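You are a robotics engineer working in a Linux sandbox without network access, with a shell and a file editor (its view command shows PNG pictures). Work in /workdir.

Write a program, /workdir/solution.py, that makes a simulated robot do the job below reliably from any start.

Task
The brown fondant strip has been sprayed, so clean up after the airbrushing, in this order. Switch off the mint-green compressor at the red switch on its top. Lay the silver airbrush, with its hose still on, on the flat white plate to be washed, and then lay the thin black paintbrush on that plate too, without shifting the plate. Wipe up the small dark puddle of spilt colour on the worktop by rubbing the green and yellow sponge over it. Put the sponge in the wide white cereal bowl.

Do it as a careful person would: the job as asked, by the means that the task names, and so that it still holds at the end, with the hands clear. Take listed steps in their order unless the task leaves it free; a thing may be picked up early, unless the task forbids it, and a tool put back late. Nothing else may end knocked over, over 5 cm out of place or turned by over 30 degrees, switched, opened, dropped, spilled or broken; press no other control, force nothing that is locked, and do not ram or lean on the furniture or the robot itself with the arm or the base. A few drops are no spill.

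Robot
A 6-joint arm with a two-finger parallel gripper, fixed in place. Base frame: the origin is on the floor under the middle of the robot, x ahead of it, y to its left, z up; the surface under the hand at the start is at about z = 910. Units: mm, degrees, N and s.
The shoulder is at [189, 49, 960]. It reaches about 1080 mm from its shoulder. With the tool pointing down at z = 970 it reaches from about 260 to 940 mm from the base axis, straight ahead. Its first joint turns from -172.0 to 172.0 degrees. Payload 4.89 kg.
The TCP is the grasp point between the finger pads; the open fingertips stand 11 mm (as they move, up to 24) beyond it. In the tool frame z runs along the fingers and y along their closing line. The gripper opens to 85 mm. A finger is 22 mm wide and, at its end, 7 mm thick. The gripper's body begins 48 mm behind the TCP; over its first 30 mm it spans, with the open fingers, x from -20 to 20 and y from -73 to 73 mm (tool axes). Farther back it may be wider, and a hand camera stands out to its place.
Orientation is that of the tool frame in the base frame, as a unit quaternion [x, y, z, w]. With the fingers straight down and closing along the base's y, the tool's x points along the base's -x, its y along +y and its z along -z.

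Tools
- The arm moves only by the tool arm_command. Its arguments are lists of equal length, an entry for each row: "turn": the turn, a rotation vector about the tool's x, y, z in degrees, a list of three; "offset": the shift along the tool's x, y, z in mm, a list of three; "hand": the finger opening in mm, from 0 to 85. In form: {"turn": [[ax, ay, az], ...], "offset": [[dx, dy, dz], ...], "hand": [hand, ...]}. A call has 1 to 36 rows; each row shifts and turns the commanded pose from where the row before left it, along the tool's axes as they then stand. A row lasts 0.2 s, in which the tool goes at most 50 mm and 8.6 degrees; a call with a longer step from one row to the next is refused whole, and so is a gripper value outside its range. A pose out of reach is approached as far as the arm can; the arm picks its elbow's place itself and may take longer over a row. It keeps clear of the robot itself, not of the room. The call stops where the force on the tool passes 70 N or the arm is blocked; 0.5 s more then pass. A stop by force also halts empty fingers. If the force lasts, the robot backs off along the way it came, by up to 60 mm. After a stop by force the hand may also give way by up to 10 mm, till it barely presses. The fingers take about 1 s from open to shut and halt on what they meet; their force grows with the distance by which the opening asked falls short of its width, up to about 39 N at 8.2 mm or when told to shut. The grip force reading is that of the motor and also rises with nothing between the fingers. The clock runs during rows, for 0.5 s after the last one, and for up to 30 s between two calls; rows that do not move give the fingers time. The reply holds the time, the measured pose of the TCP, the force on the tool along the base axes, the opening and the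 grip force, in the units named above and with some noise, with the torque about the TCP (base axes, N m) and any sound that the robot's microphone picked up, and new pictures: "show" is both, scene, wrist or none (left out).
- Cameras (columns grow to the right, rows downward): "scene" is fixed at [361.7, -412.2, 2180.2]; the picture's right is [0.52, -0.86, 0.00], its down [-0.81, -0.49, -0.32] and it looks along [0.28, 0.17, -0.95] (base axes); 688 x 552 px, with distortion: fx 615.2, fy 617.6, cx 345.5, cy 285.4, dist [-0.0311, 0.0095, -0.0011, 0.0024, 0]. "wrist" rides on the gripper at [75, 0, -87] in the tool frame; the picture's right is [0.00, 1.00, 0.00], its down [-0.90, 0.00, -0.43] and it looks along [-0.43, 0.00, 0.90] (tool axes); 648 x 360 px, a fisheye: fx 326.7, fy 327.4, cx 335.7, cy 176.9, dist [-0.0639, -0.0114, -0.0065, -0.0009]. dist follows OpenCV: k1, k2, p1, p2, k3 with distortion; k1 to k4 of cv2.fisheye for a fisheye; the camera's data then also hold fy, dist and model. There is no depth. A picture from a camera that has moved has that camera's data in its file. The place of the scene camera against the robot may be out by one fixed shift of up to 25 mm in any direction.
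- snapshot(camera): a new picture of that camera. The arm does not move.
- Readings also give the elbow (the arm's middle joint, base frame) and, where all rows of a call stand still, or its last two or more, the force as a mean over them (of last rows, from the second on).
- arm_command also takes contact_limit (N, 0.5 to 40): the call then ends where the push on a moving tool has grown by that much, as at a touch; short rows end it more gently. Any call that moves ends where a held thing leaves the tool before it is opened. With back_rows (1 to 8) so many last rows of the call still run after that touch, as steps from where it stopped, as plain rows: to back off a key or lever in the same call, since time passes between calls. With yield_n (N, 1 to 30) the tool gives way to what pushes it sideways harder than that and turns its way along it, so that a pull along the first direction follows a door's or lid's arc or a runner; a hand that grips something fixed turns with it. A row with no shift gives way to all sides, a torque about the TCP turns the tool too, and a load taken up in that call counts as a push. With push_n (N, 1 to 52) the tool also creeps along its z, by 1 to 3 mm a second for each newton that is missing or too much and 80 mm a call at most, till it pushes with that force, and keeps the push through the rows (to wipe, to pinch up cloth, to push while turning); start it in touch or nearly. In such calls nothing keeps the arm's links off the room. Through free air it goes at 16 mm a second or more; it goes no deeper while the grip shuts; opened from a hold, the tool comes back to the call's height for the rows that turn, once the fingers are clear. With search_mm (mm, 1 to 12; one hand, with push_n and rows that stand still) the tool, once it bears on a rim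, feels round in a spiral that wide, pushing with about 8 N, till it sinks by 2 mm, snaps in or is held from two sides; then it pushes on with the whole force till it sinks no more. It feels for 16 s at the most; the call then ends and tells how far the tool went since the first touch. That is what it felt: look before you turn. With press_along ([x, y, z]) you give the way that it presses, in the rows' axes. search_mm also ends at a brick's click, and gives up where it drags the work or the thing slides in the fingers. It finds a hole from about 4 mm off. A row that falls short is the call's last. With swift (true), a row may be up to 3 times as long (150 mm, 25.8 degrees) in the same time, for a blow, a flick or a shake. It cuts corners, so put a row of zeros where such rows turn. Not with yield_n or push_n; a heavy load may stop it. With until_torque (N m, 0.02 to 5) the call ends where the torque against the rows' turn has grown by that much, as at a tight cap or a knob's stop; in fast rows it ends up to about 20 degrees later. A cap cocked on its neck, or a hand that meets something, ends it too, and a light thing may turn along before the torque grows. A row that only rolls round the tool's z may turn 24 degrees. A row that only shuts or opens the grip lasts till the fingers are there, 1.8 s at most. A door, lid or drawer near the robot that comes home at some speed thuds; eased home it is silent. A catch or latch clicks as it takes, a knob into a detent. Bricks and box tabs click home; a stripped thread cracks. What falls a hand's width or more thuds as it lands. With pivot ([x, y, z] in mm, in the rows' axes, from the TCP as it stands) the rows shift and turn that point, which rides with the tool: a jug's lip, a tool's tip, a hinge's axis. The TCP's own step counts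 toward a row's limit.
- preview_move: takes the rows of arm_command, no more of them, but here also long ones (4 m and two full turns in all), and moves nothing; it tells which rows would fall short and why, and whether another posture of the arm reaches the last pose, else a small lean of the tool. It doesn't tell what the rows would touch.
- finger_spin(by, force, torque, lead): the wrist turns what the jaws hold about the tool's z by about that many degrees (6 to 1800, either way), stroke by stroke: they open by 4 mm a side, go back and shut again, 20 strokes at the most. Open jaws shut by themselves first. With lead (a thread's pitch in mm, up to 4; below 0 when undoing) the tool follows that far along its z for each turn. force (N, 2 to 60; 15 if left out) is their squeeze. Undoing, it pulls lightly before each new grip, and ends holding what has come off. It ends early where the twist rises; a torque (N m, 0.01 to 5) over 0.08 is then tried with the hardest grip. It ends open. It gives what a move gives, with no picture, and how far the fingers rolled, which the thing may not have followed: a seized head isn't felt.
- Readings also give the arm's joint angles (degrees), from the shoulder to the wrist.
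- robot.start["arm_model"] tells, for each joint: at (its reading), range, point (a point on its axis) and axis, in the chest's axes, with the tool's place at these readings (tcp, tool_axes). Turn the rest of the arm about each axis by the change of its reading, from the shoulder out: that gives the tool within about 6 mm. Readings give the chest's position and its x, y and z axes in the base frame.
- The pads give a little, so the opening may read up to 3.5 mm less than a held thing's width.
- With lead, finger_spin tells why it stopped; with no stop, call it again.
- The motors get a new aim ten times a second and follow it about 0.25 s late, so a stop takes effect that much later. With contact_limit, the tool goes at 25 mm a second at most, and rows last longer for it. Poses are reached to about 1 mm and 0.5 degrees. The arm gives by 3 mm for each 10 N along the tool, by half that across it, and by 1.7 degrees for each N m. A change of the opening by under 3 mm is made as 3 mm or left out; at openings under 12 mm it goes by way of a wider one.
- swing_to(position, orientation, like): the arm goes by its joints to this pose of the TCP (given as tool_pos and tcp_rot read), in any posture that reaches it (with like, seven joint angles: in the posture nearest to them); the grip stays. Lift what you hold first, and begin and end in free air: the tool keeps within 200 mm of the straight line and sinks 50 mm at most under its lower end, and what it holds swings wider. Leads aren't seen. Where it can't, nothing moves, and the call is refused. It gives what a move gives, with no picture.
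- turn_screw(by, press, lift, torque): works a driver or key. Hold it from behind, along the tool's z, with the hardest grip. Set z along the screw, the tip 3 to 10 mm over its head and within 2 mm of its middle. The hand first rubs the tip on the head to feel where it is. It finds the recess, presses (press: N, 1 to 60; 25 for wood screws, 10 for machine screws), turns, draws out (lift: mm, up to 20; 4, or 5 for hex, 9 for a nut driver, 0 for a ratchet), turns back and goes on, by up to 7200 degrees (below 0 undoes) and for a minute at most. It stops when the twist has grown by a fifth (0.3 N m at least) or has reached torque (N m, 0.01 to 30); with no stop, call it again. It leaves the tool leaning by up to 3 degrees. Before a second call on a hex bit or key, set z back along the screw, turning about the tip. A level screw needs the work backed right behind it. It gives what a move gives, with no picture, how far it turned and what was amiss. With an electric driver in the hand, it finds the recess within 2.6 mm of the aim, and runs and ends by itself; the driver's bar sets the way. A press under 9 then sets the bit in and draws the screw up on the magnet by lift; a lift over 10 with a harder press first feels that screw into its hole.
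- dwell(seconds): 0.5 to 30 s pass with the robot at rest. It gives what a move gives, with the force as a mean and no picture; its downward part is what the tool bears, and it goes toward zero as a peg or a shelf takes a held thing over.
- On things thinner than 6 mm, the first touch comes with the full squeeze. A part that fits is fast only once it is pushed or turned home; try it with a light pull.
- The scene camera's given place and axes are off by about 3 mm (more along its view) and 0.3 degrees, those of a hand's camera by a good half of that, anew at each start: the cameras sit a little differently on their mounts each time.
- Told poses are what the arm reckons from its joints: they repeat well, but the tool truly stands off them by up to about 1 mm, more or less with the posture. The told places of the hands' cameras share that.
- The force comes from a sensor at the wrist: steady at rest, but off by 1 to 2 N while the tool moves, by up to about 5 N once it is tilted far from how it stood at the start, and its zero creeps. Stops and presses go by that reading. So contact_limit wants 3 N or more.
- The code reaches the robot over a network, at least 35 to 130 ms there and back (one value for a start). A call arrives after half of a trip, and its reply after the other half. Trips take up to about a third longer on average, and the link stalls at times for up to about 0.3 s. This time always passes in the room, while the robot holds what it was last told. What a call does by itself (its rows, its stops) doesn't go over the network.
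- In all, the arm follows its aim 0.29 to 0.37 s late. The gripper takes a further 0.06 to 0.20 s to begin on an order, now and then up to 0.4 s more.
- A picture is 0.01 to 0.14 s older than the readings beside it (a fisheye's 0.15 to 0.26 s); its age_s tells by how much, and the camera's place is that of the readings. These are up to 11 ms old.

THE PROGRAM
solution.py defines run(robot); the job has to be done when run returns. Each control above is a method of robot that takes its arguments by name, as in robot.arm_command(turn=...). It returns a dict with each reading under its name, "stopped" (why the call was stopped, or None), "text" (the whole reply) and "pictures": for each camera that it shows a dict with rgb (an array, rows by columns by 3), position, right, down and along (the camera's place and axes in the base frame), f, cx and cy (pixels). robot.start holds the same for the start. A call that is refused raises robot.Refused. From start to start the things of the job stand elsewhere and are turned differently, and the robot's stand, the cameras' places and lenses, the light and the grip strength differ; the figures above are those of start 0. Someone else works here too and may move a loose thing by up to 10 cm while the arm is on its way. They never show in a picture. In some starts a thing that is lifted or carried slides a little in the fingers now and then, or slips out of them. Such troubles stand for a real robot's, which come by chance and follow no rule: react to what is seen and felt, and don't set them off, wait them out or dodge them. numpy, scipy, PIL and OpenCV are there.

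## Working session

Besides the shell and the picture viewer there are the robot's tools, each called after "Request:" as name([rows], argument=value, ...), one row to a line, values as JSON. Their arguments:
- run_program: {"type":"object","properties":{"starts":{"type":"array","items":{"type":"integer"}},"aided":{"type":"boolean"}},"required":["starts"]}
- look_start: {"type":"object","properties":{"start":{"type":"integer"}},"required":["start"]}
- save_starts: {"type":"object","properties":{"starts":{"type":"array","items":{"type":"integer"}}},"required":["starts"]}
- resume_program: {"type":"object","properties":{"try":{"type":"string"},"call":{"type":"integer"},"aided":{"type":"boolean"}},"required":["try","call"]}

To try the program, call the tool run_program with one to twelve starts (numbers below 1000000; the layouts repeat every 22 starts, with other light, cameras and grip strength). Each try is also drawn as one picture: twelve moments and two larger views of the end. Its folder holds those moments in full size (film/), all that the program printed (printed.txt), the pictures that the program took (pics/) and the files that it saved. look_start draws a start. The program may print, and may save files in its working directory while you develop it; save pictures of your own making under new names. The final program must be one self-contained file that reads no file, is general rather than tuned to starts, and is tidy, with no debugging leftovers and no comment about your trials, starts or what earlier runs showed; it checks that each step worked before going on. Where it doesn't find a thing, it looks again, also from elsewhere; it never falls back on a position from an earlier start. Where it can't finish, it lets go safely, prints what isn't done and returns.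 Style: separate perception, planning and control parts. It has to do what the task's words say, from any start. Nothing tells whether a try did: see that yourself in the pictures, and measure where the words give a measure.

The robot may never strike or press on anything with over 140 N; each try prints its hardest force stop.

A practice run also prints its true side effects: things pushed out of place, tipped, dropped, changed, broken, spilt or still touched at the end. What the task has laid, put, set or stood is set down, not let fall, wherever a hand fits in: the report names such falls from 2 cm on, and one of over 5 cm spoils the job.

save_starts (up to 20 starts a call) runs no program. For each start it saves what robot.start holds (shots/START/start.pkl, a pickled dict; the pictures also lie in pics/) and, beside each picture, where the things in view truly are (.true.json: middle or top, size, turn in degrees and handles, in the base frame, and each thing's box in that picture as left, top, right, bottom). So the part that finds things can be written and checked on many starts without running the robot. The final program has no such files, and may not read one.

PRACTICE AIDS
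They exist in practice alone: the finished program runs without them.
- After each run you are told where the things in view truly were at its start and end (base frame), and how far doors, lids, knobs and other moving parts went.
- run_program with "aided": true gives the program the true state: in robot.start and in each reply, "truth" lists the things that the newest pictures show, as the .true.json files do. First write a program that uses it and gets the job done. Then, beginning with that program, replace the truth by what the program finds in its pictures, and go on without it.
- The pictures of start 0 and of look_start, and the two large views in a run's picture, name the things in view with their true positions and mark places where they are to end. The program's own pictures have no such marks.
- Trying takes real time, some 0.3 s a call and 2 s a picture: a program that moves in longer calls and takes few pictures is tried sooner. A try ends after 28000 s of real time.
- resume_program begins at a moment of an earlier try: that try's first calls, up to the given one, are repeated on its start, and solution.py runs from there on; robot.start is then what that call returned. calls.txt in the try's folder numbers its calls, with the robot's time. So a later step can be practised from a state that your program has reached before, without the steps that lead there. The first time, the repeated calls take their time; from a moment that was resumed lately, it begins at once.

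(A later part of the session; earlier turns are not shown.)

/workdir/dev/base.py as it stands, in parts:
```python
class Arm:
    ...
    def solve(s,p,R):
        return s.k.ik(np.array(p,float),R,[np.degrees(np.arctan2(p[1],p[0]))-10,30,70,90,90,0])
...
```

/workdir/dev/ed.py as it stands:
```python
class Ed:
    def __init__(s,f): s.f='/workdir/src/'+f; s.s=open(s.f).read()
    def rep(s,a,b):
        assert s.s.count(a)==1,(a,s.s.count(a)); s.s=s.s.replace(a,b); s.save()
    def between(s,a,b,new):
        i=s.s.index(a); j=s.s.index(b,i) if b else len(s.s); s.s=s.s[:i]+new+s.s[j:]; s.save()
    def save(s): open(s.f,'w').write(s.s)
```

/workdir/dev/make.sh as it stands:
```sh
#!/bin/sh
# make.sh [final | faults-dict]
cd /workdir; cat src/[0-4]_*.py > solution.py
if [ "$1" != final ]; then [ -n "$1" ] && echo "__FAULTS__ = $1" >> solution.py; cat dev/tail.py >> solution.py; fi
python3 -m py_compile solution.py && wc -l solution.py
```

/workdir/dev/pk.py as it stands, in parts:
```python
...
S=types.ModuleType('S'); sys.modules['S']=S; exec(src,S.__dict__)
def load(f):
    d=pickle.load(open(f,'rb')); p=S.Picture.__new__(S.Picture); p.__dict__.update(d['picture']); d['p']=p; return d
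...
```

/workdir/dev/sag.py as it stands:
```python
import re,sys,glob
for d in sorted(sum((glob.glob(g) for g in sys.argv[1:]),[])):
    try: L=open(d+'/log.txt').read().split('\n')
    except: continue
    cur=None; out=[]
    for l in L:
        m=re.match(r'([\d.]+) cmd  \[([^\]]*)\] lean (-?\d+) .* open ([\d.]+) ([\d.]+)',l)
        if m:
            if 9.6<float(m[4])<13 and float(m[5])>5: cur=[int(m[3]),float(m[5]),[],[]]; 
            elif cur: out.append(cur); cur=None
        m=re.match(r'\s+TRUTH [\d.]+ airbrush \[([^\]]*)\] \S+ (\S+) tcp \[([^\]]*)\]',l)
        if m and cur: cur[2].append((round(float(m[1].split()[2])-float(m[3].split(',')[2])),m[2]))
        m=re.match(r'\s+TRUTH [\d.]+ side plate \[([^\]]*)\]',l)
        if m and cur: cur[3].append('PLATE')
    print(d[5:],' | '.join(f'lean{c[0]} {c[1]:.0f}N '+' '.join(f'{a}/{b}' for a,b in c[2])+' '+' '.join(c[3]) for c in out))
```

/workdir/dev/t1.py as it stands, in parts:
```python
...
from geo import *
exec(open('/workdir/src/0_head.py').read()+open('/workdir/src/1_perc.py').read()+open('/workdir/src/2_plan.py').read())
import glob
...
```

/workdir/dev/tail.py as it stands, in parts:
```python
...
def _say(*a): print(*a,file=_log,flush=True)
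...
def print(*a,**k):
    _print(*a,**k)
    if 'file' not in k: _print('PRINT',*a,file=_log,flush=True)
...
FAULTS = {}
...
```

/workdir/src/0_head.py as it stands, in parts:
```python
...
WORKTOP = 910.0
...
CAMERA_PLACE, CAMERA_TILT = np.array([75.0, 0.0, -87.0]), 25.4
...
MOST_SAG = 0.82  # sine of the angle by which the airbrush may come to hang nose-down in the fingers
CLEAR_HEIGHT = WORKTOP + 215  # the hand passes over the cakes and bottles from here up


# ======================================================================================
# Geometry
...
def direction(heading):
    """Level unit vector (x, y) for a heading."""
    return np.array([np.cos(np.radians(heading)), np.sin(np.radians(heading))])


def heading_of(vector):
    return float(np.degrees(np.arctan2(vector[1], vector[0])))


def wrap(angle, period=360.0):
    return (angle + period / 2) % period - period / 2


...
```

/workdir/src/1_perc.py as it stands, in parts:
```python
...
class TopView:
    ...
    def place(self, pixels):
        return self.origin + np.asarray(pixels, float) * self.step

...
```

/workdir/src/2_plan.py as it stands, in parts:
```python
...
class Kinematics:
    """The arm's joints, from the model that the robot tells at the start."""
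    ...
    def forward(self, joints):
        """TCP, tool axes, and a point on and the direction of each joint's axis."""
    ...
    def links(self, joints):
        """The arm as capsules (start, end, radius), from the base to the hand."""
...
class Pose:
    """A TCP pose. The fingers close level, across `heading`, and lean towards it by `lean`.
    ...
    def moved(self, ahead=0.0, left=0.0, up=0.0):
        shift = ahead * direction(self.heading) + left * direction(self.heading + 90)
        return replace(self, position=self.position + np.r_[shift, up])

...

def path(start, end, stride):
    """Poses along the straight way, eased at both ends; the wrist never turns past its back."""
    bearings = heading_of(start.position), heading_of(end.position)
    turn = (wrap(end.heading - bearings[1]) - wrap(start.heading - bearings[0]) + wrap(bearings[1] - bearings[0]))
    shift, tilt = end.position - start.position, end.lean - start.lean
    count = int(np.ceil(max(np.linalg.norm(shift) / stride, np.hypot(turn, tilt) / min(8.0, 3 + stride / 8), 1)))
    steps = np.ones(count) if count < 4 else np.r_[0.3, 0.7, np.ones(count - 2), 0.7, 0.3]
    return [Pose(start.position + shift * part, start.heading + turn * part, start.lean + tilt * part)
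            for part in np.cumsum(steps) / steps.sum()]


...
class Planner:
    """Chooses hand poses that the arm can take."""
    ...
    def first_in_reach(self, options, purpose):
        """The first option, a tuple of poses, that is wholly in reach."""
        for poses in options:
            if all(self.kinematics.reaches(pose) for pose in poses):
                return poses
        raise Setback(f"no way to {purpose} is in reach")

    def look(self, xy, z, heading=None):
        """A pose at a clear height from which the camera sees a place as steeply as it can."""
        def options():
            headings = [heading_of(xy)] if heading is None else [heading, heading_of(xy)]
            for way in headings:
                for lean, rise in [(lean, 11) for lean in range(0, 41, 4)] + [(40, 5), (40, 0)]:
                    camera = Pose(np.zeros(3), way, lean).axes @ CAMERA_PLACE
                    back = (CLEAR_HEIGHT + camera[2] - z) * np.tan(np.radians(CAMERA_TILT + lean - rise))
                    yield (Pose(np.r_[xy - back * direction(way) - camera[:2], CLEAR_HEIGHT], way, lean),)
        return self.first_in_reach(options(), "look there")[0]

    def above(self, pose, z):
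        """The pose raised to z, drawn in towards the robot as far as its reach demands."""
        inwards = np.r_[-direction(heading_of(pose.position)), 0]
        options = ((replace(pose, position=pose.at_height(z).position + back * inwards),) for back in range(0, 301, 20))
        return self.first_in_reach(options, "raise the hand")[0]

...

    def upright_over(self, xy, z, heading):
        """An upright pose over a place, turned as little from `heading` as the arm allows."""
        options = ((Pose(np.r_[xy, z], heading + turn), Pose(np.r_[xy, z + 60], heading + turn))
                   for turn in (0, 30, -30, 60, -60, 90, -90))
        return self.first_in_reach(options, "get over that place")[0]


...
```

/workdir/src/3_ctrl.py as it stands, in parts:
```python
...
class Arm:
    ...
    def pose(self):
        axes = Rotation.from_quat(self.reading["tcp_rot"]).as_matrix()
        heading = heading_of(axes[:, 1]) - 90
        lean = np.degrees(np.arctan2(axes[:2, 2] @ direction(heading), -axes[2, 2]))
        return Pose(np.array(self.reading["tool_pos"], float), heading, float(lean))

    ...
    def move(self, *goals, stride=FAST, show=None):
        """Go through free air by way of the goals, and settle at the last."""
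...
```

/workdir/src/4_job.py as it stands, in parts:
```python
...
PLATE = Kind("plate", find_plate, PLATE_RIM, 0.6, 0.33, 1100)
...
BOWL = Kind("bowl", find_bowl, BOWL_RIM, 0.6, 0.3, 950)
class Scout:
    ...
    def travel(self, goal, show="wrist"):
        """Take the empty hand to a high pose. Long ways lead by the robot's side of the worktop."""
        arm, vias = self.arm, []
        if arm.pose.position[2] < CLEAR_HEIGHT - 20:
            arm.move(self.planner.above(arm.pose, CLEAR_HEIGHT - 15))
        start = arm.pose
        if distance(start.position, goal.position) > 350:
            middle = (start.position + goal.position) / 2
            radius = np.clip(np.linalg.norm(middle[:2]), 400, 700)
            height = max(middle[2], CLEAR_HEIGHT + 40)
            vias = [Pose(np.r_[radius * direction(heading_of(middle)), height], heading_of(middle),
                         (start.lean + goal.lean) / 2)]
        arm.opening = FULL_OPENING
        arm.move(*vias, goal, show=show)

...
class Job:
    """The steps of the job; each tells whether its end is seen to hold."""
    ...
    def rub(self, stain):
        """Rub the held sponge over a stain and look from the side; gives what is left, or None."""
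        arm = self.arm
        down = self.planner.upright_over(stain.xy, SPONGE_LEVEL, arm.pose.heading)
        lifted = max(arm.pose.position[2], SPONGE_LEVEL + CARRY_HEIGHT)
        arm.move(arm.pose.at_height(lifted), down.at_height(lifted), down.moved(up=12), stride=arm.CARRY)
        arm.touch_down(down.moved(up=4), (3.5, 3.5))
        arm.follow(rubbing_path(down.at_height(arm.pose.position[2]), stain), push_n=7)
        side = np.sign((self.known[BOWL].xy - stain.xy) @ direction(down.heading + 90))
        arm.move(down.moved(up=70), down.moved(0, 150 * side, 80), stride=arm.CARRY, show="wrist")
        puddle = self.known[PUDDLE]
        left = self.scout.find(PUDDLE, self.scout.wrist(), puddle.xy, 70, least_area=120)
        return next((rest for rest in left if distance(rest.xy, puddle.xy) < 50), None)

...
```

View /workdir/view/a.png

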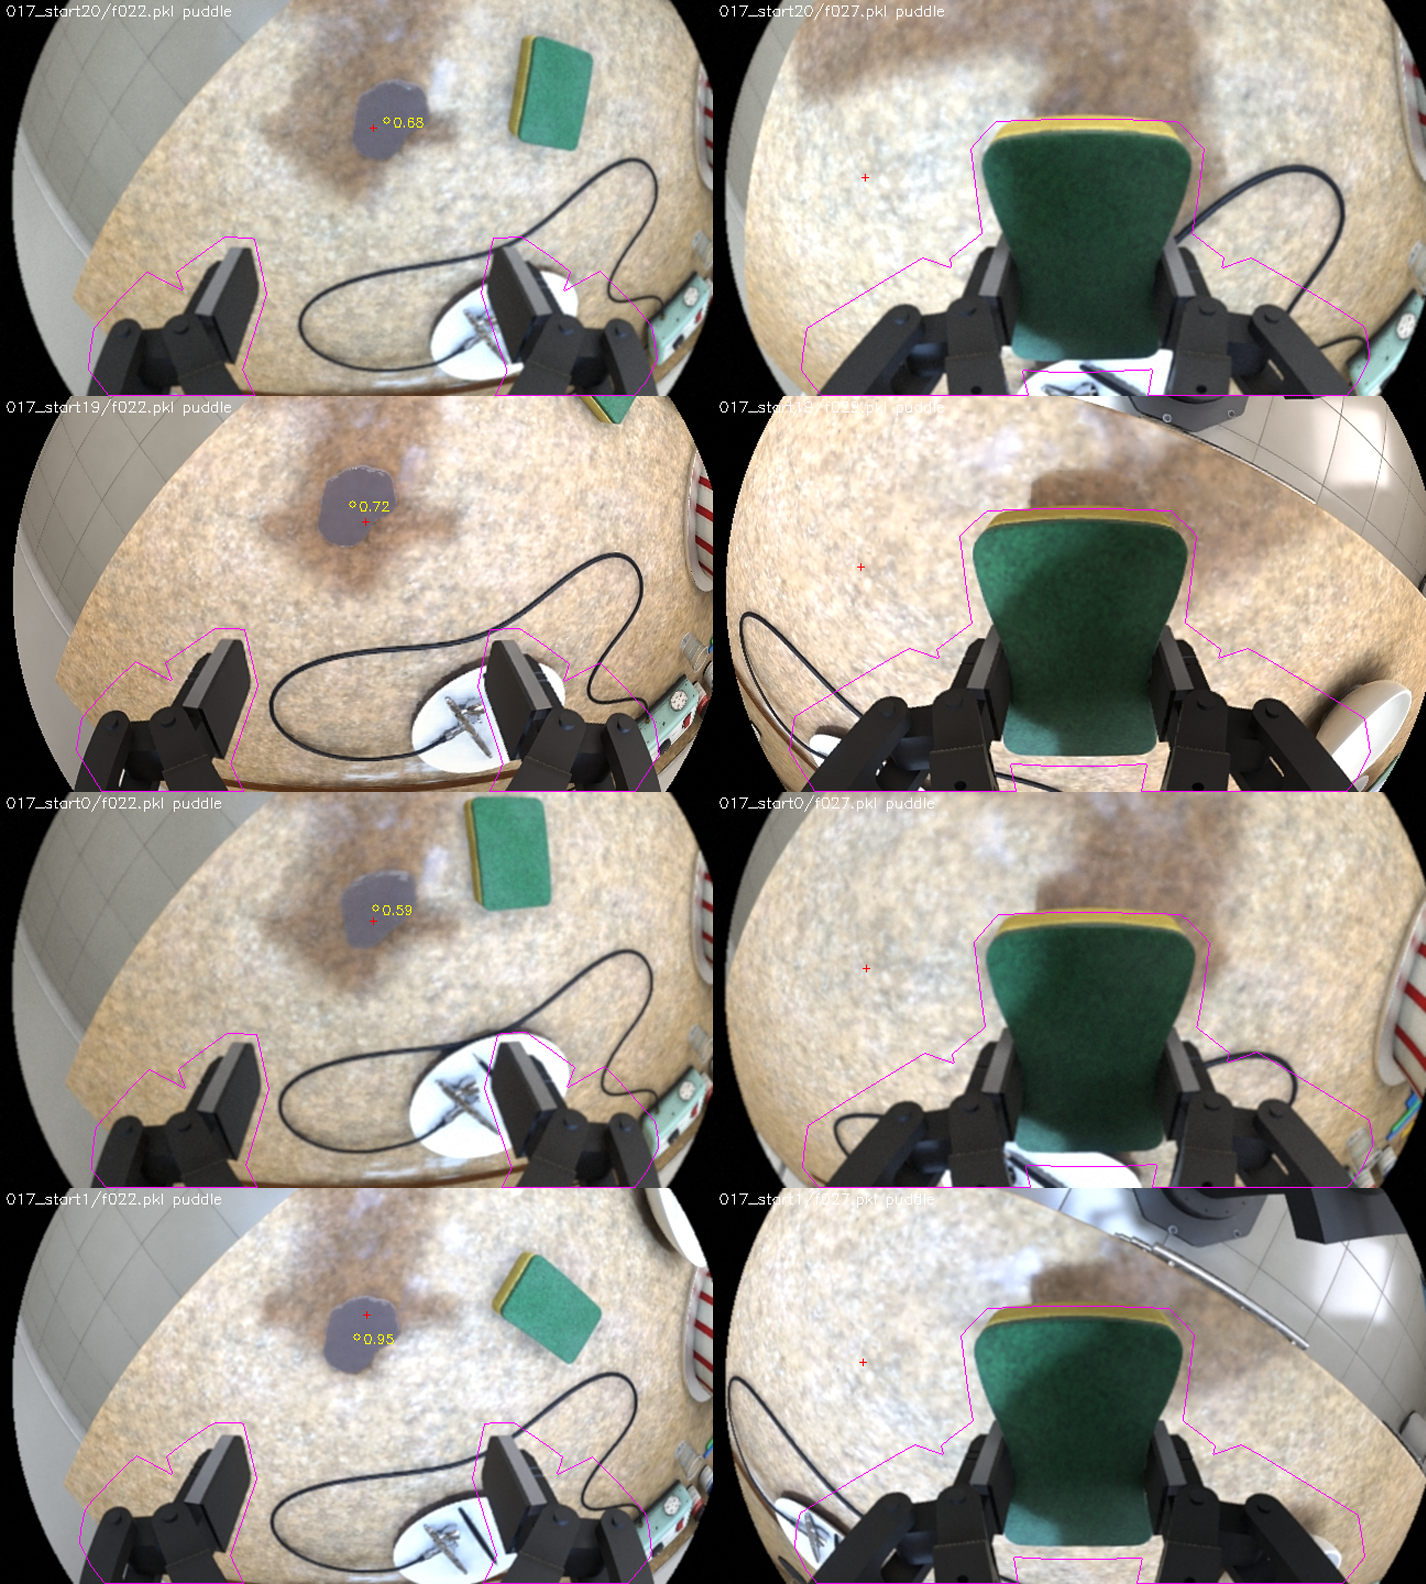

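```bash
cd /workdir; sed -n 16,42p runs/017_start0/log.txt | cut -c1-190; python3 - <<'E'
s=open('/workdir/dev/tail.py').read()
s+='''
_rub=Job.rub
def _r(self,stain):
    todo=FAULTS.get('off')
    if todo:
        f=todo.pop(0); side=np.sign((self.known[BOWL].xy - stain.xy) @ direction(self.arm.pose.heading + 90))
        stain=replace(stain,xy=stain.xy+f*side*direction(self.arm.pose.heading+90)); _say('   OFF',f)
    return _rub(self,stain)
Job.rub=_r
'''
open('/workdir/dev/tail.py','w').write(s)
E
sh dev/make.sh "{'rub':[(2,2,3)],'off':[48]}"; cat runs/017_start1/calls.txt | cut -c1-140 | sed -n 36,52p
```

```text
34.5 #11 find airbrush W {'rests_on': 910.0} [([846, -662], -66, 0.81), ([840, -650], 115, 0.44), ([860, -693], -67, 0.4)] err 6.4 2.5 0.4
   grip Grip(along=23, floor=910.0, may_feel=True) [[0.0, 0.0, 0.009999999776482582, 0.05999999865889549, 0.11999999731779099, 0.14000000059604645], [0.0, 0.0, 0.0, 0.0, 0.0, 0.0]]
38.9 #12 find airbrush W {'rests_on': 910.0} [([845, -661], -66, 0.78), ([831, -649], -56, 0.46), ([874, -706], 124, 0.43)] err 5.6 2.0 0.4
43.4 cmd {'contact_limit': 4.5} [851.3, -675.0, 933.8] lean 46 F [-0.2, -0.9, 2.0] open 28.3 0.0 ['stopped in row 16: the force on the tool changed b']
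   touch -0.2
46.2 cmd  [851.3, -674.9, 934.7] lean 46 F [0.2, -0.7, 1.6] open 10.3 38.7 
47.3 cmd  [851.3, -674.9, 934.7] lean 46 F [0.2, -1.0, 1.8] open 10.3 38.6 
49.0 cmd  [851.3, -674.9, 934.7] lean 46 F [-0.1, -1.1, 1.0] open 10.3 24.1 
50.0 cmd  [851.3, -674.9, 934.7] lean 46 F [0.0, -0.5, 1.2] open 10.3 24.7 
   TRUTH 53.5 airbrush [ 821. -643. 1004.] -81.0 88 tcp [832.2, -645.3, 1022.7]
   TRUTH 57.8 airbrush [ 681. -413.  995.] -13.0 81 tcp [684.0, -403.3, 1023.8]
57.8 #13 find plate W  [([718, -374], 0, 0.6)] err -1.1 -0.3 0.0
   TRUTH 59.0 airbrush [ 683. -413.  991.] -15.0 79 tcp [685.4, -403.6, 1021.9]
   TRUTH 61.9 airbrush [ 690. -413.  977.] -15.0 79 tcp [692.8, -403.8, 1006.9]
61.9 cmd {'contact_limit': 4.0} [692.8, -403.8, 1006.9] lean 46 F [-1.1, -1.9, -1.4] open 10.3 23.3 ['stopped in row 12: the force on the tool changed b']
   TRUTH 70.0 airbrush [ 710. -411.  932.] -10.0 89 tcp [720.4, -400.6, 940.5]
   TRUTH 70.0 side plate [ 717. -376.  920.] -180.0 0 tcp [720.4, -400.6, 940.5]
70.0 cmd {'contact_limit': 8.0} [720.4, -400.6, 940.5] lean 46 F [-0.2, -1.0, 1.6] open 10.3 24.0 ['stopped in row 36: the force on the tool changed b']
   touch -3.0
   TRUTH 71.6 airbrush [ 710. -411.  925.] -10.0 93 tcp [720.4, -400.6, 940.5]
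71.6 cmd  [720.4, -400.6, 940.5] lean 46 F [-0.8, -1.1, 0.0] open 23.5 0.1 
79.4 #14 find plate W  [([716, -375], 0, 0.93)] err -1.4 1.1 0.0
79.4 #15 find airbrush W {'rests_on': 923.8592405063291} [([697, -401], 6, 0.58), ([696, -402], -82, 0.41), ([611, -398], -54, 0.4)] err 2.1 5.1 0.9
83.5 #16 find paintbrush W {'rests_on': 910.0} [([495, -529], 117, 1.0), ([495, -529], 118, 0.97), ([495, -529], 117, 0.91)] err 0.9 1.5 0.0
   grip Grip(along=0, floor=910.0, may_feel=True) [[0.0, 0.0, 0.0, 0.0, 0.0, 0.0], [0.0, 0.0, 0.0, 0.0, 0.0, 0.0]]
86.0 #17 find paintbrush W {'rests_on': 910.0} [([495, -528], 116, 0.99), ([498, -535], -62, 0.93), ([495, -529], 117, 0.92)] err 1.5 1.0 -0.5
   grip Grip(along=0, floor=910.0, may_feel=True) [[0.0, 0.0, 0.0, 0.0, 0.0, 0.0], [0.0, 0.0, 0.0, 0.0, 0.0, 0.0]]
1527 solution.py
36 111.6 s arm_command
37 113.7 s arm_command
38 115.6 s arm_command
39 119.3 s arm_command
40 123.5 s arm_command
41 126.4 s arm_command
42 129.3 s arm_command
43 132.4 s arm_command
44 135.2 s arm_command
45 137.9 s arm_command
46 138.8 s arm_command
47 142.7 s arm_command
48 144.5 s arm_command
49 148.2 s arm_command
50 152.5 s arm_command
51 153.6 s arm_command
52 158.0 s arm_command
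```

Request:
run_program(starts=[4,6,7], aided=true)

```text
start 4: the program ran to its end; ended at 200 s after 64 calls; force stops 0; side effects: none; picture: runs/018_start4/film.png
truly, at the start (base frame, mm): compressor switch middle [1051.0, 44.0, 996.0], turned to 24.0 degrees (shut 0.0, open 24.0); airbrush middle [841.0, -573.0, 916.0], turned -81.0 degrees; side plate middle [830.0, -251.0, 920.0], turned -132.0 degrees; fine paintbrush middle [521.0, -409.0, 914.0], turned -36.0 degrees; sponge middle [370.0, -87.0, 926.0]; small bowl top [501.0, 76.0, 918.0], turned 80.0 degrees; cereal bowl middle [501.0, 76.0, 944.0], turned 80.0 degrees
truly, at the end (base frame, mm): compressor switch middle [1051.0, 44.0, 996.0], turned to -0.0 degrees (shut 0.0, open 24.0); airbrush middle [811.0, -284.0, 925.0], turned -29.0 degrees; side plate middle [827.0, -254.0, 920.0], turned -134.0 degrees; fine paintbrush middle [833.0, -231.0, 927.0], turned -14.0 degrees; sponge middle [502.0, 76.0, 950.0]; small bowl top [501.0, 76.0, 918.0], turned 80.0 degrees; cereal bowl middle [501.0, 76.0, 944.0], turned 80.0 degrees; striped cake middle [745.0, 220.0, 991.0], turned -90.0 degrees
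truly, parts that move: compressor switch turns from 0 (shut) to 24 (open) degrees: 24 at the start, -0 to 24 on the way, -0 at the end; pressure dial turns from 0 (shut) to 180 (open) degrees: 90 at the start, 90 to 90 on the way, 90 at the end; red colour flip lid turns from 0 (shut) to 165 (open) degrees: -0 at the start, -0 to -0 on the way, -0 at the end; blue colour flip lid turns from 0 (shut) to 165 (open) degrees: -0 at the start, -0 to -0 on the way, -0 at the end; airbrush trigger slides from 0 (shut) to 4 (open) mm: -0 at the start, -0 to -0 on the way, -0 at the end; brown colour flip lid turns from 0 (shut) to 165 (open) degrees: 104 at the start, 104 to 104 on the way, 104 at the end; stock cupboard drawer slides from 0 (shut) to 475 (open) mm: 0 at the start, 0 to 0 on the way, 0 at the end; top tool unit drawer slides from 0 (shut) to 475 (open) mm: 0 at the start, 0 to 0 on the way, 0 at the end
All done.

start 6: the program ran to its end; ended at 200 s after 63 calls; force stops 0; side effects: none; picture: runs/018_start6/film.png
truly, at the start (base frame, mm): compressor switch middle [1051.0, 44.0, 996.0], turned to 24.0 degrees (shut 0.0, open 24.0); airbrush middle [841.0, -573.0, 916.0], turned -81.0 degrees; side plate middle [741.0, -293.0, 920.0], turned 128.0 degrees; fine paintbrush middle [516.0, -621.0, 914.0], turned -111.0 degrees; sponge middle [445.0, -52.0, 926.0]; small bowl top [458.0, 113.0, 918.0], turned 116.0 degrees
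truly, at the end (base frame, mm): compressor switch middle [1051.0, 44.0, 996.0], turned to -0.0 degrees (shut 0.0, open 24.0); airbrush middle [733.0, -330.0, 927.0], turned -14.0 degrees; side plate middle [740.0, -294.0, 920.0], turned 127.0 degrees; fine paintbrush middle [740.0, -273.0, 927.0], turned 1.0 degrees; sponge middle [458.0, 112.0, 950.0]; small bowl top [458.0, 113.0, 918.0], turned 116.0 degrees; cereal bowl middle [458.0, 113.0, 944.0], turned 116.0 degrees; striped cake middle [745.0, 220.0, 991.0], turned -90.0 degrees
truly, parts that move: compressor switch turns from 0 (shut) to 24 (open) degrees: 24 at the start, -0 to 24 on the way, -0 at the end; pressure dial turns from 0 (shut) to 180 (open) degrees: 90 at the start, 90 to 90 on the way, 90 at the end; red colour flip lid turns from 0 (shut) to 165 (open) degrees: -0 at the start, -0 to -0 on the way, -0 at the end; blue colour flip lid turns from 0 (shut) to 165 (open) degrees: -0 at the start, -0 to -0 on the way, -0 at the end; brown colour flip lid turns from 0 (shut) to 165 (open) degrees: 104 at the start, 104 to 104 on the way, 104 at the end; airbrush trigger slides from 0 (shut) to 4 (open) mm: -0 at the start, -0 to -0 on the way, -0 at the end; stock cupboard drawer slides from 0 (shut) to 475 (open) mm: 0 at the start, 0 to 0 on the way, 0 at the end; top tool unit drawer slides from 0 (shut) to 475 (open) mm: 0 at the start, 0 to 0 on the way, 0 at the end
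All done.

start 7: the program ran to its end; ended at 233 s after 75 calls; force stops 0; side effects: none; picture: runs/018_start7/film.png
truly, at the start (base frame, mm): compressor switch middle [783.0, 704.0, 996.0], turned to 24.0 degrees (shut 0.0, open 24.0); airbrush middle [1070.0, 120.0, 916.0], turned -36.0 degrees; side plate middle [852.0, 241.0, 920.0], turned -125.0 degrees; fine paintbrush middle [723.0, -191.0, 914.0], turned 106.0 degrees; sponge middle [425.0, 270.0, 926.0]; small bowl top [232.0, 361.0, 918.0], turned -102.0 degrees; cereal bowl middle [232.0, 361.0, 944.0], turned -102.0 degrees
truly, at the end (base frame, mm): compressor switch middle [782.0, 704.0, 996.0], turned to -0.0 degrees (shut 0.0, open 24.0); airbrush middle [867.0, 207.0, 926.0], turned 24.0 degrees; side plate middle [852.0, 240.0, 920.0], turned -127.0 degrees; fine paintbrush middle [838.0, 256.0, 927.0], turned -141.0 degrees; sponge middle [232.0, 361.0, 950.0]; small bowl top [232.0, 361.0, 918.0], turned -102.0 degrees; cereal bowl middle [232.0, 361.0, 944.0], turned -102.0 degrees; striped cake middle [442.0, 612.0, 991.0], turned -45.0 degrees
truly, parts that move: compressor switch turns from 0 (shut) to 24 (open) degrees: 24 at the start, -0 to 24 on the way, -0 at the end; pressure dial turns from 0 (shut) to 180 (open) degrees: 90 at the start, 90 to 90 on the way, 90 at the end; red colour flip lid turns from 0 (shut) to 165 (open) degrees: -0 at the start, -0 to -0 on the way, -0 at the end; blue colour flip lid turns from 0 (shut) to 165 (open) degrees: -0 at the start, -0 to -0 on the way, -0 at the end; brown colour flip lid turns from 0 (shut) to 165 (open) degrees: 104 at the start, 104 to 104 on the way, 104 at the end; airbrush trigger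 slides from 0 (shut) to 4 (open) mm: -0 at the start, -0 to -0 on the way, -0 at the end; stock cupboard drawer slides from 0 (shut) to 475 (open) mm: 0 at the start, 0 to 0 on the way, 0 at the end; top tool unit drawer slides from 0 (shut) to 475 (open) mm: 0 at the start, 0 to 0 on the way, 0 at the end
lay_airbrush: it slipped out of the fingers
All done.
```

```bash
cd /workdir; python3 dev/sag.py 'runs/018*'; F=""; for s in 4 6 7; do d=runs/018_start$s; grep -E "puddle|RUBF" $d/log.txt | cut -c1-160 | tail -4; for b in $(grep "least_area" $d/log.txt | head -2 | sed 's/.*#\([0-9]*\) .*/\1/'); do F="$F $d/f$(printf %03d $b).pkl"; done; done; python3 dev/pk.py view/a.png 2 0.9 $F; grep -B14 -A6 "TRUTH.*plate" runs/018_start4/log.txt | cut -c1-170
```

```text
018_start4 lean26 25N -20/90 -30/65 -30/54 -14/83 PLATE
018_start6 lean26 27N -21/87 -21/91 -28/84 -28/83 -15/91 
018_start7 lean40 27N -107/87  | lean34 28N -19/87 -20/90 -23/86 -25/83 -13/90 
119.3 #22 find puddle W  [([458, -250], 98, 0.8)] 
   RUBFAULT (2, 2, 3)
154.7 #29 find puddle W {'least_area': 120} [([449, -245], 65, 0.87)] 
173.8 #30 find puddle W {'least_area': 120} [([508, -197], 61, 0.38)] 
124.4 #22 find puddle W  [([458, -251], 102, 0.95)] 
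   RUBFAULT (2, 2, 3)
155.3 #27 find puddle W {'least_area': 120} [([456, -249], 58, 1.0)] 
174.8 #28 find puddle W {'least_area': 120} [] 
150.8 #26 find puddle W  [([571, 75], 143, 0.88)] 
   RUBFAULT (2, 2, 3)
186.4 #33 find puddle W {'least_area': 120} [([566, 83], 114, 1.0)] 
205.6 #34 find puddle W {'least_area': 120} [] 
   grip Grip(along=23, floor=910.0, may_feel=True) [[0.0, 0.0, 0.0, 0.03999999910593033, 0.07000000029802322, 0.07999999821186066], [0.0, 0.0, 0.0, 0.0, 0.0, 0.0]]
33.5 #11 find airbrush W {'rests_on': 910.0} [([847, -560], -66, 0.81), ([846, -557], -66, 0.81), ([840, -547], 116, 0.41)] err 4.6 4.1 0.4
   grip Grip(along=23, floor=910.0, may_feel=True) [[0.0, 0.0, 0.009999999776482582, 0.07999999821186066, 0.10999999940395355, 0.10999999940395355], [0.0, 0.0, 0.0, 0.0, 
38.0 #12 find airbrush W {'rests_on': 910.0} [([847, -558], -64, 0.8), ([847, -558], -64, 0.8), ([848, -563], 115, 0.43)] err 2.6 5.3 2.2
42.6 cmd {'contact_limit': 4.5} [855.2, -579.6, 934.4] lean 26 F [0.2, -0.2, 1.6] open 27.6 0.1 ['stopped in row 17: the force on the tool changed b']
   touch -1.2
45.5 cmd  [855.2, -579.5, 935.6] lean 26 F [0.3, -0.2, 1.0] open 10.4 24.9 
46.4 cmd  [855.2, -579.5, 935.6] lean 26 F [0.4, -0.2, 0.8] open 10.4 24.6 
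   TRUTH 49.9 airbrush [ 821. -542. 1003.] -81.0 90 tcp [835.2, -549.4, 1023.4]
   TRUTH 54.2 airbrush [ 782. -277.  994.] -28.0 65 tcp [794.6, -270.1, 1023.9]
54.2 #13 find plate W  [([828, -250], 0, 0.6)] err -2.0 1.0 0.0
   TRUTH 60.0 airbrush [ 802. -280.  962.] -28.0 54 tcp [813.8, -273.9, 992.0]
60.0 cmd {'contact_limit': 4.0} [813.8, -273.9, 992.0] lean 25 F [0.1, 0.6, 0.3] open 10.4 24.8 ['stopped in row 20: the force on the tool changed b']
   TRUTH 66.9 airbrush [ 810. -284.  927.] -29.0 83 tcp [828.0, -277.1, 941.3]
   TRUTH 66.9 side plate [ 827. -254.  920.] -135.0 0 tcp [828.0, -277.1, 941.3]
66.9 cmd {'contact_limit': 8.0} [828.0, -277.1, 941.3] lean 27 F [1.4, 0.9, 2.1] open 10.4 24.8 ['stopped in row 30: the force on the tool changed b']
   touch -4.0
68.4 cmd  [828.0, -278.0, 941.6] lean 27 F [0.4, 0.8, 0.8] open 23.6 0.0 
   CABINET 2 75.4 [829.9, -250.9, 1125.1]
75.4 #14 find plate W  [([826, -253], 0, 0.89)] err -1.4 0.8 0.0
75.4 #15 find airbrush W {'rests_on': 923.8000000000001} [([802, -272], -14, 0.64), ([844, -150], -31, 0.42), ([801, -273], -100, 0.41)] err 1.8 3.6 0.7
```

View /workdir/view/a.png

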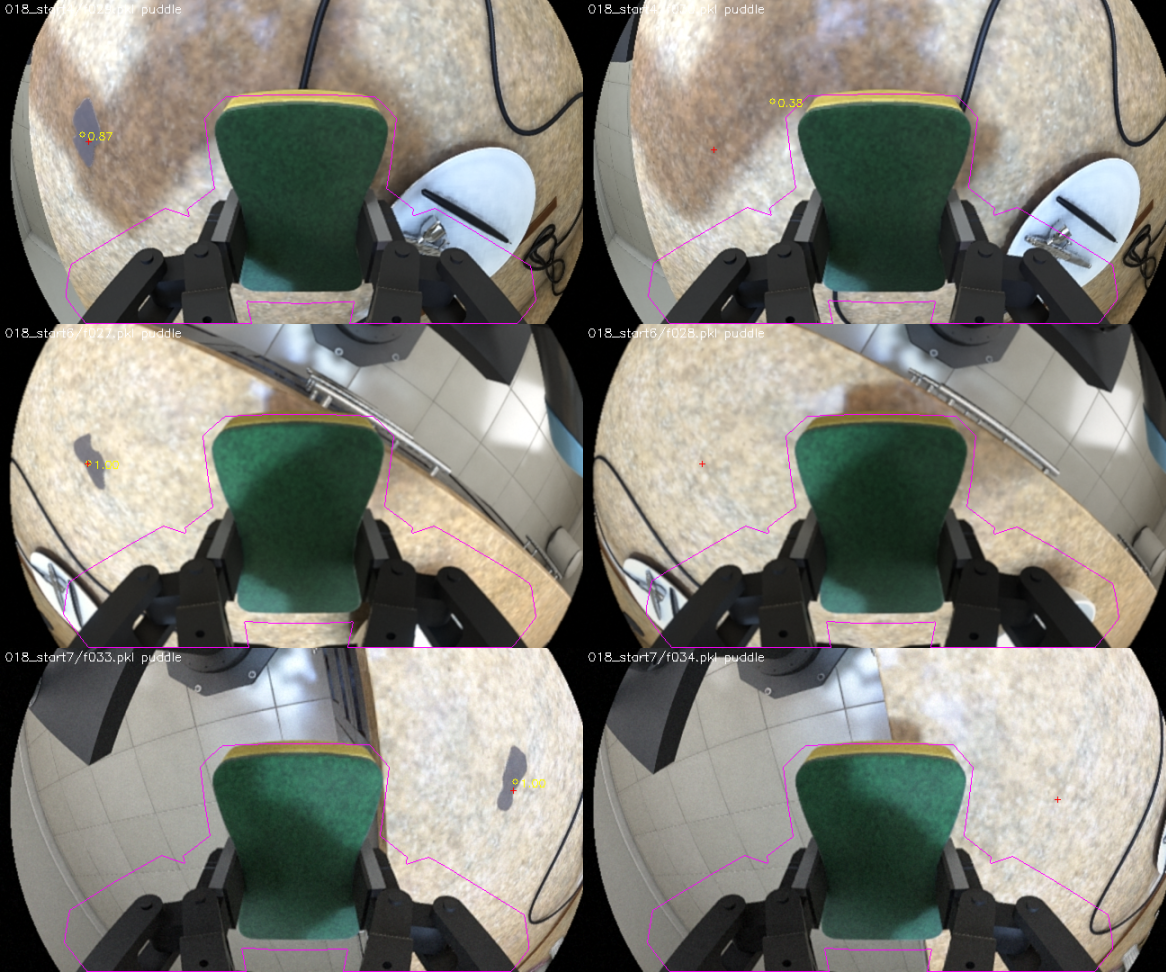

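```bash
cd /workdir/dev; cat > cab.py <<'E'
import pickle,numpy as np
from pk import S
st=pickle.load(open('/workdir/shots/4/start.pkl','rb')); K=S.Kinematics(st); P=S.Planner(K)
print(np.round(K.ranges))
def ik(pose):
    joints = np.array([S.heading_of(pose.position) - 10, 30, 70, 100, 90, 0.0]); joints[5] = S.wrap(joints[0] - pose.heading)
    for _ in range(60):
        tcp, tool, points, axes = K.forward(joints)
        error = np.r_[pose.position - tcp, 300 * S.Rotation.from_matrix(pose.axes @ tool.T).as_rotvec()]
        J = np.r_[np.cross(axes, tcp - points).T, 300 * axes.T]
        step = np.degrees(np.linalg.solve(J.T @ J + 25 * np.eye(6), J.T @ error)); joints += step * min(1.0, 20 / (np.abs(step).max()+1e-9)); joints[2] = max(joints[2], 1.0)
    return joints
def clear(pose):
    c=[]
    for i,(a,b,rad) in enumerate(K.links(ik(pose))):
        for p in np.linspace(a,b,7): c.append((np.hypot(max(866-p[0],0),max(1432-p[2],0))-rad,i,p.round().tolist()))
    return min(c)
if __name__=='__main__':
  for y in (0,-250,-500):
    for x in (700,750,800,830,860,900,950,1000,1050):
        try: p=P.look(np.array([x,y],float),930 if x<1000 else 998)
        except Exception as e: print(x,y,e); continue
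        c=clear(p); print(x,y,p.position.round(),p.lean,round(c[0]),c[1:])
E
python3 cab.py
```

```text
[[-170.  170.]
 [ -95.  112.]
 [   2.  164.]
 [ -66.  273.]
 [-170.  170.]
 [-175.  175.]]
700 0 [ 703.    0. 1125.] 0 101 (6, [703.0, 0.0, 1367.0])
750 0 [ 753.    0. 1125.] 0 56 (6, [753.0, 0.0, 1367.0])
800 0 [ 803.    0. 1125.] 0 16 (6, [803.0, 0.0, 1367.0])
830 0 [ 833.    0. 1125.] 0 -2 (6, [833.0, 0.0, 1367.0])
860 0 [ 863.    0. 1125.] 0 -10 (6, [863.0, 0.0, 1367.0])
900 0 [ 889.    0. 1125.] 4 -10 (6, [872.0, 0.0, 1367.0])
950 0 [ 910.    0. 1125.] 12 -5 (6, [860.0, 0.0, 1362.0])
1000 0 [ 964.    0. 1125.] 24 11 (6, [866.0, 0.0, 1346.0])
1050 0 [1003.    0. 1125.] 28 18 (6, [889.0, 0.0, 1339.0])
700 -250 [ 702. -251. 1125.] 0 101 (6, [702.0, -251.0, 1367.0])
750 -250 [ 752. -251. 1125.] 0 56 (6, [752.0, -251.0, 1367.0])
800 -250 [ 802. -251. 1125.] 0 16 (6, [802.0, -251.0, 1367.0])
830 -250 [ 819. -247. 1125.] 4 16 (6, [803.0, -242.0, 1367.0])
860 -250 [ 849. -247. 1125.] 4 -2 (6, [833.0, -242.0, 1367.0])
900 -250 [ 876. -243. 1125.] 8 -4 (6, [843.0, -234.0, 1365.0])
950 -250 [ 897. -236. 1125.] 16 7 (6, [832.0, -219.0, 1358.0])
1000 -250 [ 955. -239. 1125.] 28 21 (6, [844.0, -211.0, 1339.0])
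1050 -250 [ 992. -236. 1125.] 32 27 (6, [867.0, -206.0, 1330.0])
700 -500 [ 691. -494. 1125.] 4 125 (6, [677.0, -484.0, 1367.0])
750 -500 [ 729. -486. 1125.] 8 103 (6, [701.0, -467.0, 1365.0])
800 -500 [ 766. -479. 1125.] 12 84 (6, [724.0, -452.0, 1362.0])
830 -500 [ 783. -471. 1125.] 16 84 (6, [726.0, -437.0, 1358.0])
860 -500 [ 812. -472. 1125.] 16 59 (6, [755.0, -439.0, 1358.0])
900 -500 [ 837. -465. 1125.] 20 54 (6, [765.0, -425.0, 1353.0])
950 -500 [ 871. -458. 1125.] 24 44 (6, [784.0, -412.0, 1346.0])
1000 -500 [ 920. -460. 1125.] 40 74 (6, [781.0, -390.0, 1310.0])
1050 -500 [ 921. -439. 1125.] 40 73 (6, [781.0, -372.0, 1310.0])
```

```bash
cd /workdir; cat > /tmp/e.py <<'E'
import sys; sys.path.insert(0,'/workdir/dev')
from ed import Ed
h=Ed('0_head.py')
h.rep('''CLEAR_HEIGHT = WORKTOP + 215  # the hand passes over the cakes and bottles from here up
''','''CLEAR_HEIGHT = WORKTOP + 215  # the hand passes over the cakes and bottles from here up
WRIST_LENGTH = 242.0
OPEN_RANGE, HEADROOM = 760.0, WORKTOP + 430  # farther out the wrist stays this low, under the wall cupboards
''')
p=Ed('2_plan.py')
p.rep('''def path(start, end, stride):''','''def high_level(xy, lean):
    """The TCP's height for looking and travelling over a place."""
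    if np.linalg.norm(xy[:2]) < OPEN_RANGE:
        return CLEAR_HEIGHT
    return min(CLEAR_HEIGHT, HEADROOM - WRIST_LENGTH * np.cos(np.radians(lean)))


def path(start, end, stride):''')
p.rep('''                    camera = Pose(np.zeros(3), way, lean).axes @ CAMERA_PLACE
                    back = (CLEAR_HEIGHT + camera[2] - z) * np.tan(np.radians(CAMERA_TILT + lean - rise))
                    yield (Pose(np.r_[xy - back * direction(way) - camera[:2], CLEAR_HEIGHT], way, lean),)
''','''                    level, camera = high_level(xy, lean), Pose(np.zeros(3), way, lean).axes @ CAMERA_PLACE
                    back = (level + camera[2] - z) * np.tan(np.radians(CAMERA_TILT + lean - rise))
                    yield (Pose(np.r_[xy - back * direction(way) - camera[:2], level], way, lean),)
''')
p.rep('''    def upright_over(self, xy, z, heading):''','''    def look_back(self, down, towards):
        """A pose on the way to a place from which the camera sees, past the held sponge, where it was."""
        bearing = heading_of(towards - down.position[:2])
        headings = sorted((bearing - 90, bearing + 90), key=lambda heading: abs(wrap(heading - down.heading)))
        options = ((Pose(down.position + np.r_[150 * direction(bearing), 80], heading),) for heading in headings)
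        return self.first_in_reach(options, "look at the wiped place")[0]

    def upright_over(self, xy, z, heading):''')
j=Ed('4_job.py')
j.rep('''        if arm.pose.position[2] < CLEAR_HEIGHT - 20:
            arm.move(self.planner.above(arm.pose, CLEAR_HEIGHT - 15))
''','''        level = high_level(arm.pose.position, arm.pose.lean)
        if arm.pose.position[2] < level - 20:
            arm.move(self.planner.above(arm.pose, level - 10))
''')
j.rep('''        side = np.sign((self.known[BOWL].xy - stain.xy) @ direction(down.heading + 90))
        arm.move(down.moved(up=70), down.moved(0, 150 * side, 80), stride=arm.CARRY, show="wrist")
''','''        aside = self.planner.look_back(down, (2 * self.known[PLATE].xy + self.known[BOWL].xy) / 3)
        arm.move(down.moved(up=70), aside, stride=arm.CARRY, show="wrist")
''')
E
python3 /tmp/e.py; python3 - <<'E'
s=open('/workdir/dev/tail.py').read()
s=s.replace('''    return _rub(self,stain)
''','''    r=_rub(self,stain)
    if FAULTS.get('again'): FAULTS['again'].pop(); return r or stain
    return r
''')
open('/workdir/dev/tail.py','w').write(s)
E
cd dev; python3 cab.py | head -20; cd ..; sh dev/make.sh "{'rub':[(6,22,12)],'again':[1],'airbrush':[20]}"
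```

```text
[[-170.  170.]
 [ -95.  112.]
 [   2.  164.]
 [ -66.  273.]
 [-170.  170.]
 [-175.  175.]]
700 0 [ 703.    0. 1125.] 0 101 (6, [703.0, 0.0, 1367.0])
750 0 [ 753.    0. 1125.] 0 56 (6, [753.0, 0.0, 1367.0])
800 0 [ 810.    0. 1098.] 0 33 (6, [810.0, 0.0, 1340.0])
830 0 [ 840.    0. 1098.] 0 21 (6, [840.0, 0.0, 1340.0])
860 0 [ 870.    0. 1098.] 0 17 (6, [870.0, 0.0, 1340.0])
900 0 [ 898.    0. 1099.] 4 17 (6, [881.0, 0.0, 1340.0])
950 0 [ 921.    0. 1103.] 12 17 (6, [871.0, 0.0, 1340.0])
1000 0 [ 969.    0. 1119.] 24 17 (6, [871.0, 0.0, 1340.0])
1050 0 [1003.    0. 1125.] 28 18 (6, [889.0, 0.0, 1339.0])
700 -250 [ 702. -251. 1125.] 0 101 (6, [702.0, -251.0, 1367.0])
750 -250 [ 759. -253. 1098.] 0 66 (6, [759.0, -253.0, 1340.0])
800 -250 [ 809. -253. 1098.] 0 33 (6, [809.0, -253.0, 1340.0])
830 -250 [ 839. -253. 1098.] 0 21 (6, [839.0, -253.0, 1340.0])
860 -250 [ 858. -249. 1099.] 4 20 (6, [842.0, -245.0, 1340.0])
1546 solution.py
```

Request:
run_program(starts=[10,21,16,7], aided=true)

```text
start 10: the program ran to its end; ended at 229 s after 78 calls; force stops 0; side effects: none; picture: runs/019_start10/film.png
truly, at the start (base frame, mm): compressor switch middle [783.0, 704.0, 996.0], turned to 24.0 degrees (shut 0.0, open 24.0); airbrush middle [1070.0, 119.0, 916.0], turned -36.0 degrees; side plate middle [828.0, 312.0, 920.0], turned -17.0 degrees; fine paintbrush middle [871.0, -140.0, 914.0], turned -35.0 degrees; sponge middle [525.0, 211.0, 926.0]; small bowl top [226.0, 368.0, 918.0], turned 173.0 degrees; cereal bowl middle [226.0, 368.0, 944.0], turned 173.0 degrees; striped cake middle [442.0, 612.0, 991.0], turned -45.0 degrees; baseball cake middle [226.0, 813.0, 1028.0], turned -20.0 degrees
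truly, at the end (base frame, mm): compressor switch middle [782.0, 703.0, 996.0], turned to -0.0 degrees (shut 0.0, open 24.0); airbrush middle [846.0, 280.0, 927.0], turned 20.0 degrees; side plate middle [828.0, 312.0, 920.0], turned -17.0 degrees; fine paintbrush middle [817.0, 327.0, 927.0], turned 35.0 degrees; sponge middle [226.0, 368.0, 950.0]; small bowl top [226.0, 368.0, 918.0], turned 173.0 degrees; cereal bowl middle [226.0, 368.0, 944.0], turned 173.0 degrees; striped cake middle [442.0, 612.0, 991.0], turned -45.0 degrees
truly, parts that move: compressor switch turns from 0 (shut) to 24 (open) degrees: 24 at the start, -0 to 24 on the way, -0 at the end; pressure dial turns from 0 (shut) to 180 (open) degrees: 90 at the start, 90 to 90 on the way, 90 at the end; red colour flip lid turns from 0 (shut) to 165 (open) degrees: -0 at the start, -0 to -0 on the way, -0 at the end; blue colour flip lid turns from 0 (shut) to 165 (open) degrees: -0 at the start, -0 to -0 on the way, -0 at the end; airbrush trigger slides from 0 (shut) to 4 (open) mm: -0 at the start, -0 to -0 on the way, -0 at the end; brown colour flip lid turns from 0 (shut) to 165 (open) degrees: 104 at the start, 104 to 104 on the way, 104 at the end; top tool unit drawer slides from 0 (shut) to 475 (open) mm: 0 at the start, 0 to 0 on the way, 0 at the end; stock cupboard drawer slides from 0 (shut) to 475 (open) mm: 0 at the start, 0 to 0 on the way, 0 at the end
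lay_airbrush: injected drop
All done.

start 21: the program ran to its end; ended at 250 s after 79 calls; force stops 0; side effects: none; picture: runs/019_start21/film.png
truly, at the start (base frame, mm): compressor switch middle [1051.0, 44.0, 996.0], turned to 24.0 degrees (shut 0.0, open 24.0); airbrush middle [841.0, -573.0, 916.0], turned -81.0 degrees; side plate middle [697.0, -294.0, 921.0], turned 149.0 degrees; fine paintbrush middle [390.0, -393.0, 914.0], turned 89.0 degrees; sponge middle [483.0, 39.0, 926.0]; small bowl top [491.0, 236.0, 918.0], turned 0.0 degrees; cereal bowl middle [491.0, 236.0, 944.0], turned 0.0 degrees
truly, at the end (base frame, mm): compressor switch middle [1051.0, 44.0, 996.0], turned to -0.0 degrees (shut 0.0, open 24.0); airbrush middle [696.0, -330.0, 926.0], turned -6.0 degrees; side plate middle [697.0, -295.0, 922.0], turned 148.0 degrees; fine paintbrush middle [693.0, -273.0, 930.0], turned -172.0 degrees; sponge middle [491.0, 235.0, 950.0]; cereal bowl middle [491.0, 236.0, 944.0], turned 0.0 degrees; striped cake middle [745.0, 220.0, 991.0], turned -90.0 degrees
truly, parts that move: compressor switch turns from 0 (shut) to 24 (open) degrees: 24 at the start, -0 to 24 on the way, -0 at the end; pressure dial turns from 0 (shut) to 180 (open) degrees: 90 at the start, 90 to 90 on the way, 90 at the end; red colour flip lid turns from 0 (shut) to 165 (open) degrees: -0 at the start, -0 to -0 on the way, -0 at the end; blue colour flip lid turns from 0 (shut) to 165 (open) degrees: -0 at the start, -0 to -0 on the way, -0 at the end; brown colour flip lid turns from 0 (shut) to 165 (open) degrees: 104 at the start, 104 to 104 on the way, 104 at the end; airbrush trigger slides from 0 (shut) to 4 (open) mm: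 -0 at the start, -0 to -0 on the way, -0 at the end; stock cupboard drawer slides from 0 (shut) to 475 (open) mm: 0 at the start, 0 to 0 on the way, 0 at the end; top tool unit drawer slides from 0 (shut) to 475 (open) mm: 0 at the start, 0 to 0 on the way, 0 at the end
lay_airbrush: injected drop
All done.

start 16: the program ran to its end; ended at 249 s after 89 calls; force stops 0; side effects: airbrush was dropped, not set down; airbrush was let fall 7 cm into its place; picture: runs/019_start16/film.png
truly, at the start (base frame, mm): compressor switch middle [1051.0, 44.0, 996.0], turned to 24.0 degrees (shut 0.0, open 24.0); airbrush middle [841.0, -573.0, 916.0], turned -81.0 degrees; side plate middle [845.0, -290.0, 920.0], turned 52.0 degrees; fine paintbrush middle [510.0, -594.0, 914.0], turned 116.0 degrees; sponge middle [362.0, 22.0, 926.0]; small bowl top [464.0, 228.0, 918.0], turned -36.0 degrees; cereal bowl middle [464.0, 228.0, 944.0], turned -36.0 degrees
truly, at the end (base frame, mm): compressor switch middle [1051.0, 44.0, 996.0], turned to -0.0 degrees (shut 0.0, open 24.0); airbrush middle [831.0, -325.0, 927.0], turned -33.0 degrees; side plate middle [845.0, -290.0, 920.0], turned 52.0 degrees; fine paintbrush middle [849.0, -272.0, 927.0], turned 162.0 degrees; sponge middle [464.0, 229.0, 950.0]; small bowl top [464.0, 228.0, 918.0], turned -36.0 degrees; cereal bowl middle [464.0, 228.0, 944.0], turned -36.0 degrees; striped cake middle [745.0, 220.0, 991.0], turned -90.0 degrees
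truly, parts that move: compressor switch turns from 0 (shut) to 24 (open) degrees: 24 at the start, -0 to 24 on the way, -0 at the end; pressure dial turns from 0 (shut) to 180 (open) degrees: 90 at the start, 90 to 90 on the way, 90 at the end; red colour flip lid turns from 0 (shut) to 165 (open) degrees: -0 at the start, -0 to -0 on the way, -0 at the end; blue colour flip lid turns from 0 (shut) to 165 (open) degrees: -0 at the start, -0 to -0 on the way, -0 at the end; airbrush trigger slides from 0 (shut) to 4 (open) mm: -0 at the start, -0 to -0 on the way, -0 at the end; brown colour flip lid turns from 0 (shut) to 165 (open) degrees: 104 at the start, 104 to 104 on the way, 104 at the end; case lid turns from 0 (shut) to 115 (open) degrees: -0 at the start, -0 to -0 on the way, -0 at the end; turntable plate turns from 0 (shut) to 360 (open) degrees: 0 at the start, 0 to 0 on the way, 0 at the end
lay_airbrush: injected drop
lay_paintbrush: it slipped out of the fingers
All done.

start 7: the program ran to its end; ended at 235 s after 79 calls; force stops 0; side effects: airbrush was dropped, not set down; airbrush was let fall 7 cm into its place; picture: runs/019_start7/film.png
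truly, at the start (base frame, mm): compressor switch middle [783.0, 704.0, 996.0], turned to 24.0 degrees (shut 0.0, open 24.0); airbrush middle [1070.0, 120.0, 916.0], turned -36.0 degrees; side plate middle [852.0, 241.0, 920.0], turned -125.0 degrees; fine paintbrush middle [723.0, -191.0, 914.0], turned 106.0 degrees; sponge middle [425.0, 270.0, 926.0]; small bowl top [232.0, 361.0, 918.0], turned -102.0 degrees; cereal bowl middle [232.0, 361.0, 944.0], turned -102.0 degrees
truly, at the end (base frame, mm): compressor switch middle [782.0, 704.0, 996.0], turned to -0.0 degrees (shut 0.0, open 24.0); airbrush middle [872.0, 212.0, 927.0], turned 24.0 degrees; side plate middle [852.0, 242.0, 920.0], turned -126.0 degrees; fine paintbrush middle [838.0, 258.0, 927.0], turned -141.0 degrees; sponge middle [231.0, 361.0, 950.0]; small bowl top [232.0, 361.0, 918.0], turned -102.0 degrees; cereal bowl middle [232.0, 361.0, 944.0], turned -102.0 degrees; striped cake middle [442.0, 612.0, 991.0], turned -45.0 degrees
truly, parts that move: compressor switch turns from 0 (shut) to 24 (open) degrees: 24 at the start, -0 to 24 on the way, -0 at the end; pressure dial turns from 0 (shut) to 180 (open) degrees: 90 at the start, 90 to 90 on the way, 90 at the end; red colour flip lid turns from 0 (shut) to 165 (open) degrees: -0 at the start, -0 to -0 on the way, -0 at the end; blue colour flip lid turns from 0 (shut) to 165 (open) degrees: -0 at the start, -0 to -0 on the way, -0 at the end; brown colour flip lid turns from 0 (shut) to 165 (open) degrees: 104 at the start, 104 to 104 on the way, 104 at the end; airbrush trigger slides from 0 (shut) to 4 (open) mm: -0 at the start, -0 to -0 on the way, -0 at the end; stock cupboard drawer slides from 0 (shut) to 475 (open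) mm: 0 at the start, 0 to 0 on the way, 0 at the end; top tool unit drawer slides from 0 (shut) to 475 (open) mm: 0 at the start, 0 to 0 on the way, 0 at the end
lay_airbrush: injected drop
All done.
```

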